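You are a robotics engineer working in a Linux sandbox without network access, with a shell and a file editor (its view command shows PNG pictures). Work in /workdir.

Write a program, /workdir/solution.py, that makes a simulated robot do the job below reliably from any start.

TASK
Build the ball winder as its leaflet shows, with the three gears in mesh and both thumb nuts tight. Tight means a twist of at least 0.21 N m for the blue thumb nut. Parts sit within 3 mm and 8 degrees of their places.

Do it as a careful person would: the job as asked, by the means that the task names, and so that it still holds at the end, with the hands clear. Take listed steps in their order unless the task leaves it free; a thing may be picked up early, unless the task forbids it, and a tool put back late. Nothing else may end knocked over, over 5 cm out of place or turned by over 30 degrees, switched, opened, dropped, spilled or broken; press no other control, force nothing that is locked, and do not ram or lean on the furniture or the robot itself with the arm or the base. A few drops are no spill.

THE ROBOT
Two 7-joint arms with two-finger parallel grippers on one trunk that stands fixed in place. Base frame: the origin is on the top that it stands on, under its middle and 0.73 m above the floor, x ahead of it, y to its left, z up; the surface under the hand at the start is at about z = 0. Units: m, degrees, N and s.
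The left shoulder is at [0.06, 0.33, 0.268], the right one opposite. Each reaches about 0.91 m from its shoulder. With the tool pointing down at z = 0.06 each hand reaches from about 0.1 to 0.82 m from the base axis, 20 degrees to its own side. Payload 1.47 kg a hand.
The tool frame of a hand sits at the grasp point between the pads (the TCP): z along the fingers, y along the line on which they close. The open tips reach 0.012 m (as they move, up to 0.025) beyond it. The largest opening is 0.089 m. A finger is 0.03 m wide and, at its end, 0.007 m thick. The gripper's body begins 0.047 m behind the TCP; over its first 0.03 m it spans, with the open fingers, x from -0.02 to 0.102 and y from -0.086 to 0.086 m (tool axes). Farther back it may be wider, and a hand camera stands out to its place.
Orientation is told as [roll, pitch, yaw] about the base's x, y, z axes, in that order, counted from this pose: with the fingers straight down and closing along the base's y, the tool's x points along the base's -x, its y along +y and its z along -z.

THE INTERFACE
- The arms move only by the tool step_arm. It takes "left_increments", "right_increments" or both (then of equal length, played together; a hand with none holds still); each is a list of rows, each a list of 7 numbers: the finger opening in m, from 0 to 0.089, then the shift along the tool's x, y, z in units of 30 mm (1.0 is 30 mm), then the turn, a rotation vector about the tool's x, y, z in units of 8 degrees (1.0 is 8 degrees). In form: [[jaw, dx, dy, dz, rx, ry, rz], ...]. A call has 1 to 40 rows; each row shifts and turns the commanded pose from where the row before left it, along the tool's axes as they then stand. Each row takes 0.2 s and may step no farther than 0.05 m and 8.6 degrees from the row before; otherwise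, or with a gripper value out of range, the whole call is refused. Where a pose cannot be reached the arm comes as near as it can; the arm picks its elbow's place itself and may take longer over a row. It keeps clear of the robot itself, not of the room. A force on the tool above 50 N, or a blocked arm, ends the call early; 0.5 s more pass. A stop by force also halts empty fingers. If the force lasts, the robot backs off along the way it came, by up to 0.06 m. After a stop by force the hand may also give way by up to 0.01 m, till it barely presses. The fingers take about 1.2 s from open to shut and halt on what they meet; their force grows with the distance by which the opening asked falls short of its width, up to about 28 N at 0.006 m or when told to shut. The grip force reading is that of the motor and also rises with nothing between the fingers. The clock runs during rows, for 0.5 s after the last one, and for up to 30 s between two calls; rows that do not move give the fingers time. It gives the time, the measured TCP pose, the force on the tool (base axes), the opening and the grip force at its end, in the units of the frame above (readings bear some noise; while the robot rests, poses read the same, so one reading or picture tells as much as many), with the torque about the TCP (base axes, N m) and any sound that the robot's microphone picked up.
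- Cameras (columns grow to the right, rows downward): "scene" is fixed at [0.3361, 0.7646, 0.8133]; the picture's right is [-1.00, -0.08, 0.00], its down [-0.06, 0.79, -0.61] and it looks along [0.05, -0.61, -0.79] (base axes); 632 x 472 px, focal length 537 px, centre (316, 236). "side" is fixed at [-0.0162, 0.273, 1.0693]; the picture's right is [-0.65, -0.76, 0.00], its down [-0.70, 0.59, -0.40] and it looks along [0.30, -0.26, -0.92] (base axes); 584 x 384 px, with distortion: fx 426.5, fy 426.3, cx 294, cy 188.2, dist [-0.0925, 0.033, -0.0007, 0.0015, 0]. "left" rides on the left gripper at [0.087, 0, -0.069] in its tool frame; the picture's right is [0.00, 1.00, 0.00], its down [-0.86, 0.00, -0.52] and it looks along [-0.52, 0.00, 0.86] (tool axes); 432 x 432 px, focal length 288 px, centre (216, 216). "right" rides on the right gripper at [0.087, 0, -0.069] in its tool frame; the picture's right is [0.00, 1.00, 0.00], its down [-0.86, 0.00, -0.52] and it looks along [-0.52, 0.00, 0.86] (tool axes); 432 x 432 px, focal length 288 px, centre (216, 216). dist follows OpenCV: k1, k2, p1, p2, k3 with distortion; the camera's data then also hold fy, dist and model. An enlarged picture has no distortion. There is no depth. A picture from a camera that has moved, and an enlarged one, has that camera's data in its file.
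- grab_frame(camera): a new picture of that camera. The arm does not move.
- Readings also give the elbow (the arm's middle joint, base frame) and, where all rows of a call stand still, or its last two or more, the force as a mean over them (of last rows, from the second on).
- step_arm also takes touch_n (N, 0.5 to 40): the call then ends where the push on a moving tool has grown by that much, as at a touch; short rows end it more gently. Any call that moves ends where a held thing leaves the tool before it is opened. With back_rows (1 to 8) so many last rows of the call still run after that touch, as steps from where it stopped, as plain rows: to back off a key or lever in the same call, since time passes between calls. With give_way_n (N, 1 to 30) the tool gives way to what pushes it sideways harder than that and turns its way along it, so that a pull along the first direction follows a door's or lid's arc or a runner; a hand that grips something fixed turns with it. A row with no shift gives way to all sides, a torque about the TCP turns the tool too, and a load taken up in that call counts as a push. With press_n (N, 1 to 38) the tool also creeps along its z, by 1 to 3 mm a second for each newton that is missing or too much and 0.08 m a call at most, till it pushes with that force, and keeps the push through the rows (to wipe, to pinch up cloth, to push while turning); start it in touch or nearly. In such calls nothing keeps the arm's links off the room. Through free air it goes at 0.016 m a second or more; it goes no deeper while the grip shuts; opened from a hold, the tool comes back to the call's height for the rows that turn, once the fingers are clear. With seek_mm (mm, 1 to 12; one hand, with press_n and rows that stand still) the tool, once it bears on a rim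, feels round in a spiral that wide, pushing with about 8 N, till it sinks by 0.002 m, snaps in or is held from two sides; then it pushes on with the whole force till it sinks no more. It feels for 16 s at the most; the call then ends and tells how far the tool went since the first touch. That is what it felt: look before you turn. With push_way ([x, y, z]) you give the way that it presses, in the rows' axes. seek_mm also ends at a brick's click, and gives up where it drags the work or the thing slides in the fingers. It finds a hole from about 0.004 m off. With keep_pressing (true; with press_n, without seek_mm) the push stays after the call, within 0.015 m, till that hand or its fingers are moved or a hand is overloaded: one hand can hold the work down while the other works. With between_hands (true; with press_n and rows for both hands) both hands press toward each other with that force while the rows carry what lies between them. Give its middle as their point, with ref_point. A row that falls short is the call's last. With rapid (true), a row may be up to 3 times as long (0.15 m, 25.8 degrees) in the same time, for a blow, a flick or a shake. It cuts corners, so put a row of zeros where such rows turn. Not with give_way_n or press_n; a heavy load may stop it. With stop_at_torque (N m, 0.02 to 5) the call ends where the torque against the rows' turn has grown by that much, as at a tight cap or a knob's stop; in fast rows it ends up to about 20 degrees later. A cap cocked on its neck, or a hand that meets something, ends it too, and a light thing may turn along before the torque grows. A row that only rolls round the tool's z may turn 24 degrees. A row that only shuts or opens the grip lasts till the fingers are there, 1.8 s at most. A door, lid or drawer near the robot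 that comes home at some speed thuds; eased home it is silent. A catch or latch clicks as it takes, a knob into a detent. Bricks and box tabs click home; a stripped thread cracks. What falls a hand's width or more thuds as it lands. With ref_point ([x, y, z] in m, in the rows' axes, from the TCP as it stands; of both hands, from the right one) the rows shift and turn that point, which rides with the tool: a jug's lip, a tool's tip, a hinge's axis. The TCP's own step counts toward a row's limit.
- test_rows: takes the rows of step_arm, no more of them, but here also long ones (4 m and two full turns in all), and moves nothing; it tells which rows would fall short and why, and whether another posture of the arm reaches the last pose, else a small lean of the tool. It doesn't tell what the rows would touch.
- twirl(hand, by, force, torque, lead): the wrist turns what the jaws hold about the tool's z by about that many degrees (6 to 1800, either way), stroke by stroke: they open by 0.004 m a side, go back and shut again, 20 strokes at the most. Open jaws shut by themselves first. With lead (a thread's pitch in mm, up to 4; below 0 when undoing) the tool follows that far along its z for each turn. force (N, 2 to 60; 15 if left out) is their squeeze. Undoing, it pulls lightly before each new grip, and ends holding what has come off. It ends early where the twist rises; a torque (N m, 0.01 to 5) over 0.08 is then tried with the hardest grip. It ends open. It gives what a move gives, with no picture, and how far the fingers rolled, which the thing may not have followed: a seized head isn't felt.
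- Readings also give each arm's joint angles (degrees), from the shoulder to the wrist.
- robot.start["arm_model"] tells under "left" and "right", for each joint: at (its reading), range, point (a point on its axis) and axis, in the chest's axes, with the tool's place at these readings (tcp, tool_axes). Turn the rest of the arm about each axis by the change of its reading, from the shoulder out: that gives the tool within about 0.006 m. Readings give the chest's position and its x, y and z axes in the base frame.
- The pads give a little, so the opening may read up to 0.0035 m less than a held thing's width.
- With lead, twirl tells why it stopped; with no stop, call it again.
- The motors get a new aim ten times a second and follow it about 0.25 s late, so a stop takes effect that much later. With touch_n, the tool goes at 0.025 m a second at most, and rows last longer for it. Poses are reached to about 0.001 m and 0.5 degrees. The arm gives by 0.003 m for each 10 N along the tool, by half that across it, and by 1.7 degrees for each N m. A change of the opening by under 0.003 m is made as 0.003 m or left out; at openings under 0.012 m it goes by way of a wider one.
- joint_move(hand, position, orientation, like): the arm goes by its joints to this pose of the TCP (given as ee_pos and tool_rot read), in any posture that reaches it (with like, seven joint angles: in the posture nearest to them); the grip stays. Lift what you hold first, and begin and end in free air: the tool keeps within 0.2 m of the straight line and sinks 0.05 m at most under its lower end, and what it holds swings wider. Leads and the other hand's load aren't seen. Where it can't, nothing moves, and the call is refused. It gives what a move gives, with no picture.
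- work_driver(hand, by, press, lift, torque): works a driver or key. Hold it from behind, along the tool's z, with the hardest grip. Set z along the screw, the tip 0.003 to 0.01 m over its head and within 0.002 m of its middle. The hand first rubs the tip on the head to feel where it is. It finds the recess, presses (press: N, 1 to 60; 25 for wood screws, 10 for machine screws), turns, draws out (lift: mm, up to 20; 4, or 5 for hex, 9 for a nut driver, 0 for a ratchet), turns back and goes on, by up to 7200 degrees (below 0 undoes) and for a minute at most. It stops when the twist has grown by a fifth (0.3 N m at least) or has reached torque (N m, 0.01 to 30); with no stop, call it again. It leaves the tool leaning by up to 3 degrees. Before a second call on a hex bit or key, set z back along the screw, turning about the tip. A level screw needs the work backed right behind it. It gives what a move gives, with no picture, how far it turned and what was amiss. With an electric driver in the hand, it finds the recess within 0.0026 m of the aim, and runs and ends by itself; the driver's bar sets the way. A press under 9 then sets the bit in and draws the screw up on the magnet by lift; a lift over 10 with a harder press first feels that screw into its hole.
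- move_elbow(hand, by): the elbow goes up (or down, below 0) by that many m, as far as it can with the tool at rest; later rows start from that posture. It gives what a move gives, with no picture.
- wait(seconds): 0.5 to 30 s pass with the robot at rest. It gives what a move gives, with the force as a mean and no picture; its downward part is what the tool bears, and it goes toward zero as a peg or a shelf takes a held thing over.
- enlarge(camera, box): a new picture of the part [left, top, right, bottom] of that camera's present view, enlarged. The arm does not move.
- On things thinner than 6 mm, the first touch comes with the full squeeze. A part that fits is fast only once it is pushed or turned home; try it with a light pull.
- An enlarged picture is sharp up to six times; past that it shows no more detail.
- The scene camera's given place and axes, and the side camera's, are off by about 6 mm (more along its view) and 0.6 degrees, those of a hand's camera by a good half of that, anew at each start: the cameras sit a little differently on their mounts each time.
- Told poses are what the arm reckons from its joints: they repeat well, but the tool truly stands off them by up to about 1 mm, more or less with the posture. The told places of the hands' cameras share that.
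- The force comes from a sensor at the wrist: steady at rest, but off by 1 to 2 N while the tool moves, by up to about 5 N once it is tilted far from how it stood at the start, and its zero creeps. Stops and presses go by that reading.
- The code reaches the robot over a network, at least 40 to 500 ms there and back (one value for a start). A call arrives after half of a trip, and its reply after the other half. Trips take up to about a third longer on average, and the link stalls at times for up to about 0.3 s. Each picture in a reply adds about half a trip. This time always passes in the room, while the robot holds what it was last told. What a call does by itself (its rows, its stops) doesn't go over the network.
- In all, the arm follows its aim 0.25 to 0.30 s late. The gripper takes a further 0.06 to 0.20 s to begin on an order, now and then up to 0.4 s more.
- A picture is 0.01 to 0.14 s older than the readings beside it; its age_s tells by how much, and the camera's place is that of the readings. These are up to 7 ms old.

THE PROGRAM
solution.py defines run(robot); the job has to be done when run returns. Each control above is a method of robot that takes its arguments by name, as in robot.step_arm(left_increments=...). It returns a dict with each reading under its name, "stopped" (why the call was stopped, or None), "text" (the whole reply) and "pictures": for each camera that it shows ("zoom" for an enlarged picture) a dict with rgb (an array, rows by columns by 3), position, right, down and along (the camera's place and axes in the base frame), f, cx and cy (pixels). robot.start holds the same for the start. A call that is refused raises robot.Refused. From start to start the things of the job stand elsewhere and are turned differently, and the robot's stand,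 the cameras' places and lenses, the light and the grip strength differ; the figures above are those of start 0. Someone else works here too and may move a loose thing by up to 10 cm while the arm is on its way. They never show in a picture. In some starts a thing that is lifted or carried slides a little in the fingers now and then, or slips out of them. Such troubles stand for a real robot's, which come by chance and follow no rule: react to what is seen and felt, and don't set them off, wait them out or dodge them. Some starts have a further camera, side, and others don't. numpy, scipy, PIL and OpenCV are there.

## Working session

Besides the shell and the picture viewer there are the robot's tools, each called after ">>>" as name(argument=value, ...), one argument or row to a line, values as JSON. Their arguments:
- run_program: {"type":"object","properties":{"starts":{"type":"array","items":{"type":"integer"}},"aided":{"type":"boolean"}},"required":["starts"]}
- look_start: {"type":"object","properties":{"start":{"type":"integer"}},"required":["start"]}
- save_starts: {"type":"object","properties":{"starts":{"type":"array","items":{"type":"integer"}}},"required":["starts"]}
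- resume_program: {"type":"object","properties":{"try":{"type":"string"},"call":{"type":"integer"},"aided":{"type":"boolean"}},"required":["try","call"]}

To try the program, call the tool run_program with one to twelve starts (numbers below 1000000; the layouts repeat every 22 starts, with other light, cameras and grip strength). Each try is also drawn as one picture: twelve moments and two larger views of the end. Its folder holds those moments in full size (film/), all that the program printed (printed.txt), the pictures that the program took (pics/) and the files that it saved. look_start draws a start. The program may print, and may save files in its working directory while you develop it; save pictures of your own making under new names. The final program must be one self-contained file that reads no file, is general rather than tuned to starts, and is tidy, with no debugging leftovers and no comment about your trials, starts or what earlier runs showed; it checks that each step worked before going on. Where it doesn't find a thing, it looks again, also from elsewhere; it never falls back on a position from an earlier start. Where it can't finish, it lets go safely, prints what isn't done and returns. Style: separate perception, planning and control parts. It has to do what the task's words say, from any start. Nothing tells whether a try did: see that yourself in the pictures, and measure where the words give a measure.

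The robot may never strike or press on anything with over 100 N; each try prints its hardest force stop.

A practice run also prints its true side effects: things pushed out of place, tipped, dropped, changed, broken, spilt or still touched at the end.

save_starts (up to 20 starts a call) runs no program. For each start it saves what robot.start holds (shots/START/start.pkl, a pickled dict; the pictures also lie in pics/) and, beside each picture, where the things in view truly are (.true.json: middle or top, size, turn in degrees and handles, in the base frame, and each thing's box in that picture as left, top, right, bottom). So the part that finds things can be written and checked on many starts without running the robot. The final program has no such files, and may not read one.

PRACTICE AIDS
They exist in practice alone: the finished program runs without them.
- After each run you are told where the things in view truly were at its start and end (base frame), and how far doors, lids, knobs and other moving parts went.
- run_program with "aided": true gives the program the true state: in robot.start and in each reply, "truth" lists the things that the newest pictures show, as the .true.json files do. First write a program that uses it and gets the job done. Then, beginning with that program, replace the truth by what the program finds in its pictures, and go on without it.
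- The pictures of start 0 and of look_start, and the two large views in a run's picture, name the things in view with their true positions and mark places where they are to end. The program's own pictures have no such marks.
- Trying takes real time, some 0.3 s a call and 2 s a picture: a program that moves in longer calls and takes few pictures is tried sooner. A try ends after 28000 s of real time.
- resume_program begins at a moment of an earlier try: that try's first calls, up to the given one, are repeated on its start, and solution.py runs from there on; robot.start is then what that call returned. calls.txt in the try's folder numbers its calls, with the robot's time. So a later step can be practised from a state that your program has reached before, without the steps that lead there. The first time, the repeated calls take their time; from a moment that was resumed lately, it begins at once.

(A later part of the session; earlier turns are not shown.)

```bash
cd /workdir/dev; cat src/00_head.py src/01_dbg.py src/10_shapes.py src/12_kit.py
```

```text
"""Build the ball winder from its kit with the two-arm robot.

The file is laid out in five parts:

  KIT         the shapes of the parts and where they sit on the base
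  PERCEPTION  finding and measuring things in the hand cameras' pictures
  PLANNING    arm kinematics, clearances, choice of grips and viewpoints
  CONTROL     moving the hands, gripping, setting in, screwing
  JOB         the leaflet's steps, each one checked before the next

Lengths are in metres and angles in degrees.  A pose is a 4 x 4 matrix in the
robot's base frame unless its name says otherwise.
"""
import contextlib
import functools
import itertools
from dataclasses import dataclass, field

import cv2
import numpy as np
from scipy.spatial import ConvexHull
from scipy.spatial.distance import cdist
from scipy.spatial.transform import Rotation

MM = 0.001
EX, EY, EZ = np.eye(3)
HANDS = ("left", "right")


def unit(v):
    v = np.asarray(v, float)
    return v / np.maximum(np.linalg.norm(v, axis=-1, keepdims=True), 1e-12)


def rotation(rotvec):
    """Rotation matrix of a rotation vector in radians."""
    return cv2.Rodrigues(np.asarray(rotvec, float))[0]


def rotvec(matrix):
    return Rotation.from_matrix(matrix).as_rotvec()


def turn(axis, degrees):
    return rotation(unit(axis) * np.radians(degrees))


def swing(a, b):
    """The shortest rotation that takes direction a to direction b."""
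    axis = np.cross(unit(a), unit(b))
    if np.linalg.norm(axis) < 1e-9:
        axis = np.cross(a, EX if abs(unit(a)[0]) < 0.9 else EY)
    return turn(axis, angle_between(a, b))


def angle_between(a, b):
    return float(np.degrees(np.arccos(np.clip(unit(a) @ unit(b), -1, 1))))


def heading(v):
    return float(np.degrees(np.arctan2(v[1], v[0])))


def wrap(degrees, period=360.0):
    return (degrees + period / 2) % period - period / 2


def make_pose(position=(0, 0, 0), matrix=np.eye(3)):
    pose = np.eye(4)
    pose[:3, :3], pose[:3, 3] = matrix, position
    return pose


def inverse(pose):
    return make_pose(-pose[:3, :3].T @ pose[:3, 3], pose[:3, :3].T)


def apply(pose, points):
    return np.asarray(points, float) @ pose[:3, :3].T + pose[:3, 3]


def shifted(pose, shift):
    return make_pose(pose[:3, 3] + shift, pose[:3, :3])


def turned(pose, matrix, pivot):
    return make_pose(pivot + matrix @ (pose[:3, 3] - pivot), matrix @ pose[:3, :3])


def spun(pose, degrees):
    """The pose turned about its own z axis."""
    return pose @ make_pose(matrix=turn(EZ, degrees))


def distance(a, b):
    return float(np.linalg.norm(np.asarray(a) - np.asarray(b)))


LOG = []
CALLS = [0]
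VERBOSE = [0]
SHOTS = []


def fmt(pose):
    z = pose[:3, 2]
    return '(%.2f %.2f %.2f) tilt %.2f@%.0f yaw %.1f' % (*(pose[:3, 3] * 1000), angle_between(z, EZ), heading(z), heading(pose[:3, 0]))


def mm(v):
    return '[' + ' '.join('%.2f' % (x * 1000) for x in np.ravel(v)) + ']'


def note(*words):
    with open('notes.txt', 'a') as f:
        print('#%d' % CALLS[0], *words, file=f)


def trace(control, arguments, reply):
    CALLS[0] += 1
    import pickle
    with open('replies.pkl', 'ab') as f:
        pickle.dump((control, arguments, dict(reply, text=reply['text'][-600:], pictures={k: dict(p, rgb=cv2.imencode('.png', p['rgb'])[1]) for k, p in reply.get('pictures', {}).items()})), f)
    if control in ('grab_frame', 'enlarge') or 'left_ee_pos' not in reply:
        return
    h = arguments.get('hand') or ('left' if 'left_increments' in arguments else 'right' if 'right_increments' in arguments else VERBOSE[0] or 'left')
    VERBOSE[0] = h
    with open('trace.txt', 'a') as f:
        opts = {k: v for k, v in arguments.items() if 'increments' not in k and k not in ('like', 'position', 'orientation', 'hand')}
        print('#%d' % CALLS[0], '%.1f' % reply['t'], control, h, len(arguments.get(h + '_increments', [])), opts, mm(reply[h + '_ee_pos']), reply[h + '_tool_rot'], 'F', reply[h + '_contact_force'],
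              'M', reply[h + '_moment'], 'jaw', reply[h + '_opening'], reply[h + '_grip_force'], reply['stopped'], reply.get('sound') or '', file=f)
        if control == 'twirl' or 'seek_mm' in arguments or 'press_n' in arguments or 'heard' in reply['text'] or 'sound' in reply['text']:
            print('   TEXT', ' | '.join(l for l in reply['text'].split('\n') if not l.startswith(('left_', 'right_', 'chest', 't:'))), file=f)


def show(view, items, label, screens=()):
    im = cv2.resize(view.rgb[..., ::-1], None, fx=1.5, fy=1.5, interpolation=cv2.INTER_CUBIC).copy()
    for shape, pose in items:
        e = expected_edges(view, shape, pose, screens_before(view, shape, pose, screens))
        for p, o in zip(e.pixels, e.outline):
            cv2.circle(im, tuple((((p + 0.5) * 1.5 - 0.5) * 16).round().astype(int).tolist()), 12, (255, 0, 255) if o else (255, 80, 0), -1, cv2.LINE_AA, 4)
    cv2.putText(im, '#%d %s' % (CALLS[0], label), (3, 18), 0, 0.6, (0, 255, 255), 1)
    cv2.imwrite('o%04d_%s.jpg' % (CALLS[0], label.split()[0]), im)


def keep_optics(rig):
    import pickle
    pickle.dump({n: (h.optics.mount_error, h.optics.gains, h.optics.base) for n, h in rig.hands.items()}, open('optics.pkl', 'wb'))


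# =============================================================================
# KIT
# =============================================================================

def ring(radius, z, count=48):
    a = np.arange(count) * 2 * np.pi / count
    return np.stack([radius * np.cos(a), radius * np.sin(a), np.full(count, z)], 1)


def lathe(*profile, count=48):
    """Corners of a convex turned solid; the profile is (z, radius) pairs in mm."""
    return np.vstack([ring(r, z, count) for z, r in profile]) * MM


def prism(outline, bottom, top):
    """Corners of an upright convex prism; sizes in mm."""
    return np.array([(x, y, z) for x, y in outline for z in (bottom, top)], float) * MM


def box(xs, ys, zs):
    return prism(list(itertools.product(xs, ys)), *zs)


def rounded_box(half_x, half_y, radius, bottom, top):
    arc = [(half_x + radius * (np.cos(a) - 1), half_y + radius * (np.sin(a) - 1))
           for a in np.linspace(0, np.pi / 2, 5)]
    return prism([(i * x, j * y) for x, y in arc for i in (1, -1) for j in (1, -1)], bottom, top)


def circle(radius, z):
    return ring(radius, z) * MM


def mouth(radius):
    """The rim of a bore in a part's underside."""
    return circle(radius, 0)[::-1]


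def rectangle(half_x, half_y, z):
    return np.array([(half_x, half_y, z), (-half_x, half_y, z),
                     (-half_x, -half_y, z), (half_x, -half_y, z)]) * MM


class Shape:
    """A union of convex solids, with the rims of its holes drawn on them.

    Each rim is a closed polygon that runs anticlockwise seen from outside.  Mirrors are
    further solids that show their surroundings, so that their edges cannot be relied on.
    """

    def __init__(self, solids, rims=(), spacing=1.5 * MM, mirrors=()):
        self.solids = [np.asarray(s, float) for s in (*solids, *mirrors)]
        hulls = [ConvexHull(s) for s in self.solids]
        planes = [h.equations[np.unique(h.equations.round(5) + 0.0, axis=0, return_index=True)[1]]
                  for h in hulls]
        self.planes = np.vstack(planes)
        self.first_plane = np.cumsum([0] + [len(p) for p in planes[:-1]])
        self.corners = np.vstack(self.solids)
        self.low, self.high = self.corners.min(0), self.corners.max(0)
        self.middle = (self.low + self.high) / 2
        self.reach = np.linalg.norm(self.corners - self.middle, axis=1).max()
        edges = [self._hull_edges(h) for h in hulls[:len(solids)]] + [self._rim_edges(r) for r in rims]
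        self._sample_edges(*(np.concatenate(e) for e in zip(*edges)), spacing)

    @staticmethod
    def _hull_edges(hull):
        face, corner = np.nonzero(hull.neighbors > np.arange(len(hull.neighbors))[:, None])
        left, right = hull.equations[face, :3], hull.equations[hull.neighbors[face, corner], :3]
        start = hull.points[hull.simplices[face, (corner + 1) % 3]]
        end = hull.points[hull.simplices[face, (corner + 2) % 3]]
        bent = (left * right).sum(1) < 0.9999
        return start[bent], end[bent], left[bent], right[bent]

    @staticmethod
    def _rim_edges(rim):
        normal = np.tile(unit(np.cross(rim[1] - rim[0], rim[2] - rim[1])), (len(rim), 1))
        return rim, np.roll(rim, -1, axis=0), normal, normal

    def _sample_edges(self, start, end, left, right, spacing):
        length = np.linalg.norm(end - start, axis=1)
        count = np.ceil(length / spacing + 0.0137).astype(int)
        edge = np.repeat(np.arange(len(count)), count)
        along = (np.concatenate([np.arange(n) for n in count]) + 0.5) / count[edge]
        points = start[edge] + along[:, None] * (end - start)[edge]
        left, right = left[edge], right[edge]
        bend = (left * right).sum(1)
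        is_rim = bend > 0.99999
        buried = np.zeros(len(points), bool)
        for out, into in ((left, right), (right, left)):
            slide = unit(out - into * bend[:, None])
            buried |= self.depth(points + 0.1 * MM * slide - 0.002 * MM * into) > 0
            buried |= self.depth(points - 0.1 * MM * slide + 0.002 * MM * into) > 0
        keep = is_rim | ~buried
        self.points, self.left, self.right = points[keep], left[keep], right[keep]
        self.tangents = unit(end - start)[edge][keep]
        self.lengths = (length / count)[edge][keep]
        self.sharp = (is_rim | (bend < np.cos(np.radians(25))))[keep]

    def depth(self, points):
        """How far inside the shape each point lies; below zero outside."""
        heights = points @ self.planes[:, :3].T + self.planes[:, 3]
        return -np.maximum.reduceat(heights, self.first_plane, axis=1).min(1)

    def may_hide(self, eye, centre, radius):
        """A quick test of whether the shape can stand between the eye and a ball."""
        shares = np.linspace(0, 1, 40)
        sight = eye + shares[:, None] * (centre - eye)
        return bool((self.depth(sight) > -radius * shares - distance(eye, centre) / 78).any())

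    def crossings(self, eye, points, margin):
        """Whether the shape lies before, and whether behind, each point seen from the eye."""
        normals = self.planes[:, :3].T.astype(np.float32)
        room = -(eye @ normals + self.planes[:, 3] - margin).astype(np.float32)
        rate = (points - eye).astype(np.float32) @ normals
        at = room / np.where(np.abs(rate) < 1e-12, 1e-12, rate)
        enter = np.maximum.reduceat(np.where(rate < 0, at, 0), self.first_plane, axis=1)
        leave = np.minimum.reduceat(np.where(rate < 0, 9, at), self.first_plane, axis=1)
        hit = enter < leave
        return (hit & (enter < 1)).any(1), (hit & (leave > 1)).any(1)

    def visible_edges(self, eye):
        """The edge samples seen from the eye, and for each whether it is on the outline."""
        sight = eye - self.points
        left, right = (self.left * sight).sum(1) > 0, (self.right * sight).sum(1) > 0
        index = np.flatnonzero((left != right) | (left & right & self.sharp))
        before, behind = self.crossings(eye, self.points[index], -0.04 * MM)
        outline = (left != right)[index] & ~behind
        return index[~before], outline[~before]


@dataclass
class Block:
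    """A box, or a cylinder about its z axis, that the robot has to keep clear of."""
    pose: np.ndarray
    half: tuple
    round: bool = False
    padding: float = 0.0

    def at(self, pose, padding=0.0):
        return Block(pose @ self.pose, self.half, self.round, self.padding + padding)


def slab(xs, ys, zs):
    """A box between these limits in mm."""
    limits = np.array([xs, ys, zs]) * MM
    return Block(make_pose(limits.mean(1)), tuple(np.ptp(limits, axis=1) / 2))


def drum(radius, bottom, top, x=0.0, y=0.0):
    """An upright cylinder; sizes in mm."""
    centre = np.array([x, y, (bottom + top) / 2]) * MM
    return Block(make_pose(centre), (radius * MM, radius * MM, (top - bottom) / 2 * MM), True)


def moved(corners, x=0.0, y=0.0, z=0.0):
    return corners + np.array([x, y, z]) * MM


def toothed_disc(teeth):
    """A gear's body: module 4, 12 mm thick, with a tooth on its x axis."""
    pitch = 2.0 * teeth
    flank = [(pitch - 6.5, 2.9), (pitch - 4.45, 2.91), (pitch - 0.4, 2.58), (pitch + 3.3, 0.95)]
    tooth = prism(flank + [(x, -y) for x, y in flank], 0.4, 12)
    return ([lathe((0.4, pitch - 4.45), (12, pitch - 4.45))]
            + [tooth @ turn(EZ, 360 * k / teeth).T for k in range(teeth)])


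def annulus(*profile, count=32):
    """A ring with a convex section of (z, radius) pairs in mm, as a chain of convex pieces."""
    section = np.array([(radius, 0, z) for z, radius in profile]) * MM
    return [np.vstack([section @ turn(EZ, 360 * (k + end) / count).T for end in (0, 1)]) for k in range(count)]


def wire_eye(z, radius, wire):
    """An upright ring of round wire."""
    section = [(wire * np.sin(a), radius + wire * np.cos(a)) for a in np.arange(16) * np.pi / 8]
    return [moved(piece @ turn(EX, 90).T, z=z) for piece in annulus(*section, count=12)]


@dataclass(frozen=True)
class Hold:
    """A stretch of a part's z axis where the fingers may close on it; sizes in mm."""
    bottom: float
    top: float
    width: float
    azimuths: tuple = tuple(range(0, 360, 15))   # of the tool's x axis; the pads close across it
    cost: float = 0.0


@dataclass(eq=False)
class Kind:
    """A sort of part.  Its z axis points up its bore or tenon, from the end that goes on first."""
    name: str
    count: int
    colour: str
    shape: Shape
    blocks: list
    holds: list
    rests: tuple            # tilts of its z axis at which it can come to rest, likeliest first
    period: float = 0.0     # it looks the same after this turn about z; 0 if it is round
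    teeth: int = 0
    marker: Shape = None    # the piece of a gear that tells one tooth from the next
    body: Shape = None      # what has the part's colour, if it also has steel pieces
    perches: tuple = (0.0,)     # heights in mm above the ground at which it may be kept
    stands: bool = True     # whether it can safely be stood on the mat

    def __post_init__(self):
        self.body = self.body or self.shape

    @property
    def lies(self):
        """The tilts at which it lies on its side."""
        return [tilt for tilt in self.rests if 35 < tilt < 110 and not self.teeth]


SLANT = 25.0
PIN_ON_HEAD = make_pose([0, 0, 56 * MM], turn(EY, SLANT))
PIN_ON_CRANK = make_pose([-41 * MM, 0, 12 * MM])
SQUARE = (0, 90, 180, 270)

BUSH = Kind("brass bush", 3, "brass",
            Shape([lathe((0, 12.4), (0.6, 13), (3.4, 13), (4, 12.4)),
                   lathe((4, 7), (29.4, 7), (30, 6.4))], [circle(4.2, 30), mouth(4.9)]),
            [drum(13, 0, 4), drum(7, 4, 30)], [Hold(5, 29.4, 14)], (0, 24, 102, 180))
CRANK_PIN = moved(lathe((12, 3), (50.8, 3), (52, 1.8)), -41)
CRANK_GEAR = Kind("crank gear", 1, "red",
                  Shape(toothed_disc(28) + [lathe((12, 16), (24.8, 16)), CRANK_PIN], [circle(7.3, 24.8)]),
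                  [drum(59.4, 0, 12), drum(16, 12, 25), drum(3, 12, 52, x=-41)],
                  [Hold(12, 24.8, 32)], (0, 8, 160), 360, 28, Shape([CRANK_PIN]))
IDLER = Kind("idler gear", 1, "white",
             Shape(toothed_disc(14) + [lathe((12, 14), (24.8, 14))], [circle(7.3, 24.8)]),
             [drum(31.4, 0, 12), drum(14, 12, 25)], [Hold(12, 24.8, 28)],
             (0, 15, 180, 90), 360 / 14, 14)
SQUARE_HUB = np.vstack([box((-12, 12), (-12, 12), (12, 26.2)), rectangle(10.5, 10.5, 27.7)])
SPOOL_GEAR = Kind("spool gear", 1, "black",
                  Shape(toothed_disc(12) + [SQUARE_HUB], [circle(7.25, 27.7)]),
                  [drum(27.4, 0, 12), slab((-12, 12), (-12, 12), (12, 28))],
                  [Hold(12, 26.2, 24, SQUARE)], (0, 17, 180, 90), 90, 12, Shape([SQUARE_HUB]))
WASHER = Kind("washer", 2, "steel",
              Shape(annulus((0, 12.4), (0.6, 13), (2.4, 13), (3, 12.4), (3, 5.05), (2.25, 4.3), (0.75, 4.3), (0, 5.05))),
              [drum(13, 0, 3)], [Hold(-3, 3, 26)], (0, 20), perches=(8.0, 0.0))
NUT = Kind("thumb nut", 2, "blue",
           Shape([lathe((0, 8), (5.8, 8)), lathe((5.8, 14.5), (19.3, 14.5), (20.6, 12.5), (21.5, 9))],
                 [mouth(4.6)]),
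           [drum(8, 0, 6), drum(15, 6, 21.5)], [Hold(3, 19.3, 29)], (0, 20, 42, 90, 180))
CRANK_GRIP = Kind("crank grip", 1, "brown",
                  Shape([lathe((0, 7.9), (12.5, 7.9)), lathe((12.5, 11), (50, 11), (55, 7))], [mouth(4)]),
                  [drum(8, 0, 12.5), drum(11, 12.5, 55)], [Hold(12.5, 50, 22)], (0, 90))
HEAD_BLOCK = np.vstack([rectangle(18.9, 18.9, 0.3),
                        apply(PIN_ON_HEAD, rectangle(18.9 / np.cos(np.radians(SLANT)), 18.9, 0))])
HEAD = Kind("spool head", 1, "wood",
            Shape([HEAD_BLOCK, apply(PIN_ON_HEAD, lathe((-1, 4), (56.2, 4), (57.7, 2.5)))]),
            [slab((-19, 19), (-19, 19), (0, 50)), slab((-21, 21), (-19, 19), (-14, 0)).at(PIN_ON_HEAD),
             drum(4, 0, 58).at(PIN_ON_HEAD)],
            [Hold(0, 56, 38, (0, 180)), Hold(0, 47, 38, (90, 270))], (0, 15, 90), 360,
            body=Shape([HEAD_BLOCK]))
DISC = Kind("spool disc", 1, "red",
            Shape([lathe((0, 40), (4.2, 40), count=64), lathe((4.2, 11), (19.6, 11))], [circle(4.25, 19.6)]),
            [drum(40, 0, 4.5), drum(11, 4.5, 20)], [Hold(4.5, 19.6, 22)], (0, 11, 152, 180))
SPOOL = Kind("winding spool", 1, "cream",
             Shape([lathe((0, 16.05), (40.5, 16.05), (71.8, 14.6), (77, 11))], [mouth(5)]),
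             [drum(16, 0, 77)], [Hold(0, 44, 32)], (0, 90, 180))
GUIDE_FOOT = rounded_box(8, 6, 1, 15, 44.8)
GUIDE = Kind("yarn guide", 1, "black",
             Shape([box((-6, 6), (-4, 4), (0, 15)), GUIDE_FOOT] + wire_eye(128, 8, 1.3),
                   mirrors=[lathe((44.8, 2), (120, 2), count=12)]),
             [slab((-6, 6), (-4, 4), (0, 15)), slab((-8, 8), (-6, 6), (15, 45)),
              drum(2, 45, 120), slab((-10, 10), (-2, 2), (118, 138))],
             [Hold(15, 44, 16, (90, 270)), Hold(15, 44, 12, (0, 180), 0.5)], (0, 92), 180,
             body=Shape([GUIDE_FOOT]), perches=(2.0, 0.0), stands=False)
GUIDE_STAND = Kind("guide's stand", 1, "wood", Shape([box((-13.8, 13.8), (-11.8, 11.8), (-2, 14.5))]),
                   [slab((-14, 14), (-12, 12), (-2, 15))], [], (0,), 180)
POST_BODY = [lathe((15, 8), (18.3, 8), (22.9, 5.7)), lathe((22.9, 5.7), (35, 5.7)),
             lathe((35, 5.7), (39, 8), (49, 8), (51, 6))]
POST = Kind("tension post", 2, "green", Shape([lathe((0, 3.2), (0.8, 4), (15, 4))] + POST_BODY),
            [drum(4, 0, 15), drum(8, 15, 51)], [Hold(36, 49, 16)], (0, 90, 180),
            body=Shape(POST_BODY), stands=False)
STAND = Kind("wooden stand", 2, "wood",
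             Shape([box((-11.7, 11.7), (-11.7, 11.7), (0, 16.8))], [circle(4.6, 16.8)]),
             [slab((-12, 12), (-12, 12), (0, 17))], [], (0,), 90)
KINDS = (CRANK_GEAR, DISC, IDLER, SPOOL_GEAR, WASHER, NUT, BUSH, HEAD, SPOOL, CRANK_GRIP, POST, STAND, GUIDE)

# The base's frame: the middle of the board's top, y along the board toward the crank.
CRANK_AXLE, IDLER_AXLE, SPOOL_AXLE = (10.05, 71.85, 46.4), (10.05, -12.9, 46.4), (10.05, -65.7, 29.2)
AXLES = (CRANK_AXLE, IDLER_AXLE, SPOOL_AXLE)    # x, y and height in mm
POST_HOLES, GUIDE_HOLE = ((-52, -40), (-52, -82)), (-46, -126)
CLEATS = ([((70.5 * side, 78.4 * side), (-87.2, 87.2), (-20, -12.8)) for side in (1, -1)]
          + [((-42.1, 42.1), (145.5 * side, 153.4 * side), (-20, -12.8)) for side in (1, -1)])
AXLES_SHAPE = Shape([moved(lathe((0, 3.95), (top - 1, 3.95), (top, 2.95)), x, y) for x, y, top in AXLES])
BASE_SHAPE = Shape(
    [box((-69.9, 69.9), (-144.9, 144.9), (-19.5, 0))] + [box(*cleat) for cleat in CLEATS] + AXLES_SHAPE.solids,
    [moved(circle(4.4, 0), *hole) for hole in POST_HOLES] + [moved(rectangle(4.4, 6.4, 0), *GUIDE_HOLE)],
    spacing=3 * MM)
BASE_BLOCKS = ([slab((-70, 70), (-145, 145), (-20, 0))] + [slab(*cleat) for cleat in CLEATS]
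               + [drum(4, 0, top, x, y) for x, y, top in AXLES])
TABLE_LEVEL, MAT_LEVEL, BOARD_LEVEL = 0.0, 9.3 * MM, 29.2 * MM

# How widely each material's tint scatters, and its colours from shade to full light.
MATERIALS = {
    "mat": (0.018, (54, 80, 74), (85, 127, 120), (110, 162, 154)),
    "table": (0.016, (110, 90, 60), (209, 184, 139), (248, 232, 182), (255, 255, 212)),
    "board": (0.016, (177, 152, 106), (236, 217, 161), (255, 255, 205)),
    "wood": (0.035, (78, 58, 30), (135, 101, 56), (215, 168, 104)),
    "cream": (0.022, (81, 78, 60), (200, 188, 154), (250, 244, 206), (255, 255, 252)),
    "white": (0.022, (70, 71, 60), (180, 176, 158), (246, 246, 230), (255, 255, 255)),
    "steel": (0.025, (120, 116, 108), (190, 190, 184), (255, 255, 255)),
    "black": (0.04, (15, 16, 14), (46, 46, 42), (84, 83, 78)),
    "brown": (0.04, (36, 27, 18), (70, 51, 34), (132, 96, 71)),
    "red": (0.035, (90, 48, 24), (158, 94, 59), (207, 135, 95)),
    "brass": (0.07, (58, 42, 3), (123, 90, 21), (240, 215, 120)),
    "green": (0.055, (30, 56, 37), (59, 95, 63), (108, 155, 112)),
    "blue": (0.04, (24, 42, 53), (62, 97, 129), (103, 136, 168)),
}
GLOSSY = ("brass", "green", "blue", "black")
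BACKDROPS = (("mat",), ("table",), ("mat", "table", "board"))

# What stands round the base, in the base's frame.
LEAFLET_SHAPE = Shape([np.array([(x, y, z) for y in (-211, 211)
                                 for x, z in ((220, -20), (373, 245), (420, -20))]) * MM], spacing=50 * MM)
GROUND_BLOCKS = [slab((-160, 425), (-430, 430), (-60, -19.9)), slab((-1000, 1000), (-1000, 1000), (-200, -29.2))]
ROOM_BLOCKS = [slab((425, 1000), (-1000, 1000), (-200, 2000)),
               slab((-1000, 1000), (-1500, -610), (-200, 2000)),
               Block(make_pose([0.383, 0, 0.0625], turn(EY, 30)), (0.1, 0.212, 0.156))]
MAT_AREA = ((-0.16, 0.425), (-0.43, 0.43))
BOARD_AREA = ((-0.07, 0.07), (-0.145, 0.145))
BENCH_AREA = ((-0.33, 0.42), (-0.6, 0.66))


def beyond(area, base, points):
    """How far each point lies outside a rectangle of the base's frame; below zero inside."""
    local = apply(inverse(base), points)[..., :2]
    return np.max(np.abs(local - np.mean(area, 1)) - np.ptp(area, 1) / 2, -1)


def ground_level(base, points):
    return np.select([beyond(BOARD_AREA, base, points) < 0, beyond(MAT_AREA, base, points) < 0],
                     [BOARD_LEVEL, MAT_LEVEL], TABLE_LEVEL)
```

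```bash
cd /workdir/dev; cat src/20_view.py src/24_fit.py
```

```text
# =============================================================================
# PERCEPTION
# =============================================================================

CAMERA_IN_TOOL = make_pose([0.087, 0, -0.069],
                           np.array([[0, 1, 0], unit([-0.8556, 0, -0.5177]),
                                     unit([-0.5177, 0, 0.8556])]).T)
TINTS = np.array([[1, -1, 0], [0, -0.8, 0.8], [0.053, 0.053, 0.053]], np.float32)
EDGE_COLOURS = np.array([[0.2, 0.35, 0.15], [0.9, -0.9, 0], [0.4, 0.4, -0.8]], np.float32)


def tints(rgb):
    """Colours as two ratios, which hardly depend on the light, and a weakly weighted brightness."""
    return np.log(np.asarray(rgb, np.float32) + 8) @ TINTS.T


@functools.cache
def colour_odds(material):
    """How likely the material is to show each colour of a 64 x 64 x 64 table."""
    scatter, *shades = MATERIALS[material]
    shades = tints(shades)
    colours = tints(np.indices((64, 64, 64)).reshape(3, -1).T * 4 + 1.5)
    misses = []
    for start, run in zip(shades, np.diff(shades, axis=0)):
        share = np.clip((colours - start) @ run / (run @ run), 0, 1)
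        misses.append(((colours - start - share[:, None] * run) ** 2).sum(1))
    volume = scatter ** 2 * (distance(shades[0], shades[-1]) + 2.7 * scatter)
    return (1 + np.min(misses, axis=0) / (2 * scatter) ** 2) ** -3 / volume


@functools.cache
def likeness_table(material):
    """From 0 to 1: how much each colour speaks for the material, before each of the BACKDROPS."""
    own = colour_odds(material) + 0.09 * colour_odds("steel") * (material in GLOSSY)
    others = np.max([colour_odds(m) for m in MATERIALS if m != material and m not in BACKDROPS[-1]], axis=0)
    rivals = [0.12 * others + sum(colour_odds(m) for m in grounds if m != material) for grounds in BACKDROPS]
    return np.array([own / (own + rival) for rival in rivals], np.float32)


@dataclass
class Optics:
    """How one camera differs from its data sheet, and the base's pose once that is known."""
    mount_error: np.ndarray = field(default_factory=lambda: np.eye(4))
    gains: np.ndarray = field(default_factory=lambda: np.ones(3))
    base: np.ndarray = None

    def balance_on_mat(self, views):
        """Set the colour gains so that the mat shows its usual tint."""
        pixels = np.vstack([view.rgb[(view.backdrop == 0) & ~view.hidden][::7] for view in views])
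        cast = np.median(tints(pixels), 0) - tints(MATERIALS["mat"][2])
        self.gains = np.exp(np.linalg.solve(TINTS, -cast * [1, 1, 0]))


class View:
    """A picture together with the pose of the camera that took it.

    The screens are (shape, pose) pairs of things that stand in the camera's way.
    """

    def __init__(self, picture, optics, screens=()):
        self.picture, self.optics = picture, optics
        self.rgb = picture["rgb"]
        self.f = picture["f"]
        self.centre = np.array([picture["cx"], picture["cy"]]) - 0.5
        self.size = np.array(self.rgb.shape[1::-1])
        axes = np.array([picture["right"], picture["down"], picture["along"]], float).T
        self.told = make_pose(picture["position"], Rotation.from_matrix(axes).as_matrix())
        self.pose = self.told @ optics.mount_error
        self.screens = [screen for screen in screens if self.may_show(*screen)]
        self._smoothed, self._likeness = {}, {}

    def renewed(self):
        """The same picture under the camera's latest calibration."""
        return View(self.picture, self.optics, self.screens)

    def may_show(self, shape, pose):
        sight = apply(pose, shape.middle) - self.eye
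        half_field = angle_between(*self.rays([(0, 0), self.size])) / 2
        size = np.degrees(np.arcsin(min(1, shape.reach / np.linalg.norm(sight))))
        return size == 90 or angle_between(sight, self.rays(self.size / 2)) < half_field + size + 2

    @property
    def eye(self):
        return self.pose[:3, 3]

    @property
    def tool(self):
        return self.told @ inverse(CAMERA_IN_TOOL)

    def project(self, points):
        local = (np.asarray(points) - self.eye) @ self.pose[:3, :3]
        return self.centre + self.f * local[..., :2] / np.maximum(local[..., 2:], 1e-3)

    def rays(self, pixels):
        flat = (np.asarray(pixels, float) - self.centre) / self.f
        return unit(np.concatenate([flat, np.ones_like(flat[..., :1])], -1) @ self.pose[:3, :3].T)

    def on_level(self, pixels, z):
        rays = self.rays(pixels)
        return self.eye + rays * (z - self.eye[2]) / np.minimum(rays[..., 2:], -1e-3)

    def inside(self, pixels, border=2):
        return ((pixels >= border) & (pixels <= self.size - 1 - border)).all(-1)

    def scale(self, point):
        """Pixels per metre at a point."""
        return self.f / max((point - self.eye) @ self.pose[:3, 2], 1e-3)

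    def smoothed(self, sigma):
        """The picture as brightness and two colour differences, blurred."""
        if sigma not in self._smoothed:
            opponent = self.rgb.astype(np.float32) @ EDGE_COLOURS.T
            self._smoothed[sigma] = cv2.GaussianBlur(opponent, (0, 0), sigma)
        return self._smoothed[sigma]

    def likeness(self, material):
        if material not in self._likeness:
            self._likeness = {material: likeness_table(material).ravel()[self.colour_numbers]}
        return self._likeness[material]

    def colour_numbers(self):
        """Each pixel's place in a likeness table."""
        soft = cv2.GaussianBlur(self.rgb, (0, 0), 0.8)
        balanced = np.clip(np.where(soft > 250, soft, (soft + 8.0) * self.optics.gains - 8), 0, 255)
        return np.dstack([self.backdrop, balanced // 4]).astype(np.int32) @ 64 ** np.arange(3, -1, -1, np.int32)

    def backdrop(self):
        """For each pixel, which of the BACKDROPS it shows where no part stands."""
        labels = np.full(self.rgb.shape[:2], len(BACKDROPS) - 1, np.uint8)
        if self.optics.base is not None:
            pixels = np.indices(labels.shape)[::-1].transpose(1, 2, 0)
            off_mat = beyond(MAT_AREA, self.optics.base, self.on_level(pixels, MAT_LEVEL))
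            labels[off_mat < -2 * MM], labels[off_mat > 6 * MM] = 0, 1
            labels[self.mask([(BASE_SHAPE, self.optics.base)], MM)] = len(BACKDROPS) - 1
        return labels

    def mask(self, things, grow=0.0, above=-1.0):
        """The silhouette, grown by some metres, of what reaches above a level of some (shape, pose) pairs."""
        mask = np.zeros(self.rgb.shape[:2], np.uint8)
        for shape, pose in things:
            if not self.may_show(shape, pose):
                continue
            rim = int(round(2 * grow * min(self.scale(apply(pose, shape.middle)), 25 * self.f)))
            for solid in shape.solids:
                corners = apply(pose, solid)
                if corners[:, 2].max() > above and ((corners - self.eye) @ self.pose[:3, 2]).min() > 3 * MM:
                    paint_hull(mask, self.project(corners), rim)
        return mask > 0

    def free(self, screens, ground, grow=0.0):
        """The pixels in which nothing known can hide a thing that lies at a ground level."""
        return ~(self.hidden | self.mask(screens, grow, ground + 5 * MM))

    def hidden(self):
        return self.mask(self.screens, 2.5 * MM)


def paint_hull(mask, pixels, rim=0):
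    hull = cv2.convexHull((np.clip(pixels, -5e4, 5e4) * 8).round().astype(np.int32))
    cv2.fillConvexPoly(mask, hull, 1, shift=3)
    if rim > 1:
        cv2.polylines(mask, [hull], True, 1, rim, shift=3)


def sample(image, pixels):
    pixels = pixels.astype(np.float32)
    return cv2.remap(image, pixels[..., 0], pixels[..., 1], cv2.INTER_LINEAR,
                     borderMode=cv2.BORDER_REPLICATE)


@dataclass
class Edges:
    """The edges of a shape that one view should show."""
    index: np.ndarray      # which of the shape's edge samples
    points: np.ndarray
    pixels: np.ndarray
    normals: np.ndarray    # across the edge in the picture; outward on the outline
    outline: np.ndarray
    weights: np.ndarray    # length in pixels that each sample stands for


def screens_before(view, shape, pose, screens, margin=0.0):
    """Those of the view's own screens, and of the given ones, that may hide some of a shape."""
    middle = apply(pose, shape.middle)
    return [(other, place) for other, place in (*view.screens, *screens)
            if other.may_hide(*apply(inverse(place), [view.eye, middle]), shape.reach + margin)]


def expected_edges(view, shape, pose, screens):
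    index, outline = shape.visible_edges(apply(inverse(pose), view.eye))
    points = apply(pose, shape.points[index])
    pixels = view.project(points)
    keep = view.inside(pixels, 3)
    for other, place in screens:
        local = inverse(place)
        keep[keep] = ~other.crossings(apply(local, view.eye), apply(local, points[keep]), 0.25 * MM)[0]
    index, outline, points, pixels = index[keep], outline[keep], points[keep], pixels[keep]
    steps = (shape.tangents[index] * shape.lengths[index, None]) @ pose[:3, :3].T
    along = view.project(points + steps) - pixels
    normals = unit(along[:, ::-1] * [1, -1])
    outward = (shape.left[index] + shape.right[index]) @ pose[:3, :3].T
    flip = ((view.project(points + 0.1 * MM * outward) - pixels) * normals).sum(1) < 0
    normals[flip] *= -1
    return Edges(index, points, pixels, normals, outline, np.linalg.norm(along, axis=1))


def edge_profiles(view, edges, reach):
    """Look across each expected edge, up to reach pixels away.

    Returns the offsets and pixels looked at, the contrast at each, and how strong an edge peaks there.
    """
    step = 1.0 if reach > 5 else 0.5
    offsets = np.arange(-reach - 2 * step, reach + 2.1 * step, step)
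    line = edges.pixels[:, None] + offsets[:, None] * edges.normals[:, None]
    side = (edges.normals[:, ::-1] * [1, -1])[:, None]
    image = view.smoothed(1.5 if reach > 5 else 0.9)
    before, after = sample(image, line - 1.2 * side), sample(image, line + 1.2 * side)
    colours = (before + after) / 2
    gain = np.sqrt(60 / (colours[:, 1:-1, 0] + 25))
    across = np.linalg.norm(colours[:, 2:] - colours[:, :-2], axis=2) / (2 * step) * gain
    lengthways = np.linalg.norm(after - before, axis=2)[:, 1:-1] / 2.4 * gain
    peaks = (across[:, 1:-1] >= across[:, :-2]) & (across[:, 1:-1] > across[:, 2:])
    return offsets[2:-2], line[:, 2:-2], across, np.maximum(across - 1.5 * lengthways, 0)[:, 1:-1] * peaks


def edge_quality(strength):
    return strength ** 2 / (strength ** 2 + 4.0)


def find_edges(view, edges, reach, colour=None):
    """Look across each expected edge for the real one, up to reach pixels away.

    With a colour, only the outline counts: where that material ends or, for the mat, begins.
    Returns the offsets in pixels and a confidence from 0 to 1.
    """
    offsets, line, across, strength = edge_profiles(view, edges, reach)
    step, quality = offsets[1] - offsets[0], edge_quality(strength)
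    merit = quality * (1 + strength) ** 0.3 * np.exp(-0.5 * (offsets / (0.6 * reach)) ** 2)
    if colour:
        inside = (sample(view.likeness(colour), line) - 0.5) * (-1 if colour == "mat" else 1)
        gain = np.cumsum(inside, axis=1) * step
        quality *= edges.outline[:, None] * np.exp((gain - gain.max(1, keepdims=True)) / 2.5)
        merit = quality * (1 + strength) ** 0.3
    best = merit.argmax(1)
    rows = np.arange(len(best))
    low, peak, high = (across[rows, best + k] for k in range(3))
    fraction = np.clip(0.5 * (low - high) / np.minimum(low - 2 * peak + high, -1e-6), -0.5, 0.5)
    return offsets[best] + fraction * step, quality[rows, best]


def edge_gradients(view, edges):
    """How each edge sample moves across its edge, in pixels, as its point moves."""
    local = (edges.points - view.eye) @ view.pose[:3, :3]
    slope = -(edges.normals * local[:, :2]).sum(1) / local[:, 2]
    return (np.column_stack([edges.normals, slope]) * view.f / local[:, 2:]) @ view.pose[:3, :3].T


def edge_weights(edges, offsets, confidence, reach):
    agreement = 1 / (1 + (offsets / (0.35 * reach)) ** 2)
    return confidence * agreement * np.minimum(edges.weights, 12) / 12 * np.where(edges.outline, 1, 0.6)


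def twisted(twist):
    """The pose that a shift, twist[:3], and a rotation vector, twist[3:], lead to."""
    return make_pose(twist[:3], rotation(twist[3:]))


WOBBLE = 0.5 * MM           # how far the tool stands off its told pose, posture by posture
MOUNT_SPREAD = np.array([3 * MM, 3 * MM, 6 * MM, 0.006, 0.006, 0.006])


def spread(sideways, upward, tilt, spin):
    """How far a pose may be off, along and about its own axes, in mm and degrees."""
    return np.concatenate([np.array([sideways, sideways, upward]) * MM, np.radians([tilt, tilt, spin])])


class Fit:
    """Brings a shape's edges onto the edges in some views, by least squares.

    The doubt holds along and about the axes of a frame, by default at the
    shape's middle.  Riders are further (shape, pose) pairs that move with it.
    Besides the pose the fit finds each view's wobble and, when calibrating, a
    correction to the mount of the camera that took the views.
    """

    def __init__(self, shape, pose, views, doubt, screens=(), frame=None, riders=(),
                 wobble=WOBBLE, calibrating=False):
        self.pieces, self.views = [(shape, pose), *riders], views
        self.frame = pose @ make_pose(shape.middle) if frame is None else frame
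        self.screens = [[screens_before(view, *piece, [*screens, *self.pieces[:i], *self.pieces[i + 1:]], doubt[0])
                         for i, piece in enumerate(self.pieces)] for view in views]
        mount = MOUNT_SPREAD if calibrating else np.zeros(6)
        self.prior = np.maximum(np.concatenate([doubt, mount, np.full(3 * len(views), wobble)]), 1e-7) ** -2.0
        self.values = np.zeros(len(self.prior))
        self.support = self.seen = 0.0

    @property
    def motion(self):
        return self.frame @ twisted(self.values[:6]) @ inverse(self.frame)

    @property
    def pose(self):
        return self.motion @ self.pieces[0][1]

    @property
    def mount_change(self):
        return twisted(self.values[6:12])

    def motion_in(self, number):
        """How the shape seems to have moved, as seen in one of the views."""
        camera = self.views[number].pose
        wobbled = shifted(self.motion, self.values[12 + 3 * number:15 + 3 * number])
        return camera @ inverse(self.mount_change) @ inverse(camera) @ wobbled

    def _edges(self, body=None):
        """For each view and piece: the edges expected, the pixels per metre there, and their rows."""
        for number, (view, screens) in enumerate(zip(self.views, self.screens)):
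            for (shape, pose), before in zip(self.pieces, screens):
                edges = expected_edges(view, body or shape, self.motion_in(number) @ pose, before)
                if len(edges.points) >= 5:
                    yield view, edges, view.scale(edges.points.mean(0)), self._rows(number, edges)

    def search(self, limits):
        """Try a grid of motions within these limits, and take the one that meets the most edges."""
        lever = np.repeat([1, self.pieces[0][0].reach], 3)
        counts = np.ceil(limits * lever / (0.3 * MM))
        while np.prod(2 * counts + 1) > 5000:
            counts = np.ceil(counts * 0.9 - 0.5).clip(counts > 0)
        grid = np.array(list(itertools.product(*(np.arange(-n, n + 1) * limit / max(n, 1)
                                                 for n, limit in zip(counts, limits)))), np.float32)
        tolerance = 0.6 * (limits * lever / np.maximum(counts, 1)).max()
        votes = np.zeros(len(grid))
        for view, edges, scale, rows in self._edges():
            moves = rows[:, :6].astype(np.float32) @ grid.T
            offsets, _, _, strength = edge_profiles(view, edges, float(np.abs(moves).max()) + 2)
            step = offsets[1] - offsets[0]
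            blur = np.hypot(tolerance * scale, 0.7) / step
            met = cv2.GaussianBlur(edge_quality(strength), (int(2.5 * blur) * 2 + 1, 1), blur) * blur
            index = ((moves - offsets[0]) / step + 0.5).astype(np.int32)
            share = edges.weights / scale * np.where(edges.outline, 1, 0.6)
            votes += share @ np.take_along_axis(np.minimum(met, 0.4), index, axis=1)
        votes *= 1 - 0.04 * ((grid / np.maximum(limits, 1e-9)) ** 2).sum(1)
        self.values[:6] += grid[votes.argmax()] * (votes.max() > 0)
        return self

    def refine(self, *reaches_mm, colour=None, body=None):
        """One step for each reach, the distance within which edges are looked for.

        With a colour, only the outline counts; with a body, only that piece of the shape.
        """
        for reach in reaches_mm:
            normal, pull = np.diag(self.prior), -self.prior * self.values
            matched = self.seen = 0.0
            for view, edges, scale, rows in self._edges(body):
                pixels = max(2.0, reach * MM * scale)
                offsets, confidence = find_edges(view, edges, pixels, colour)
                weights = edge_weights(edges, offsets, confidence, pixels)
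                normal += rows.T @ (rows * weights[:, None])
                pull += rows.T @ (weights * offsets)
                share = edges.weights / scale * np.where(edges.outline, 1, 0.3)
                matched += share @ (confidence * np.exp(-0.5 * (offsets / (0.6 + 0.15 * MM * scale)) ** 2))
                self.seen += share.sum()
            self.values = self.values + np.linalg.solve(normal, pull)
            self.support = matched / max(self.seen, 1e-9)
            self.errors = np.sqrt(np.diag(np.linalg.inv(normal)))  #DBG
        return self

    def _rows(self, number, edges):
        """How each edge sample moves in a view as each of the values changes."""
        view = self.views[number]
        slopes, own, camera = edge_gradients(view, edges), self.frame[:3, :3], view.pose[:3, :3]
        pivot = self.frame[:3, 3] + own @ self.values[:3]
        rows = np.zeros((len(slopes), len(self.values)))
        rows[:, :12] = np.hstack([slopes @ own, np.cross(edges.points - pivot, slopes) @ own,
                                  -slopes @ camera, -np.cross(edges.points - view.eye, slopes) @ camera])
        rows[:, 12 + 3 * number:15 + 3 * number] = slopes
        return rows
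```

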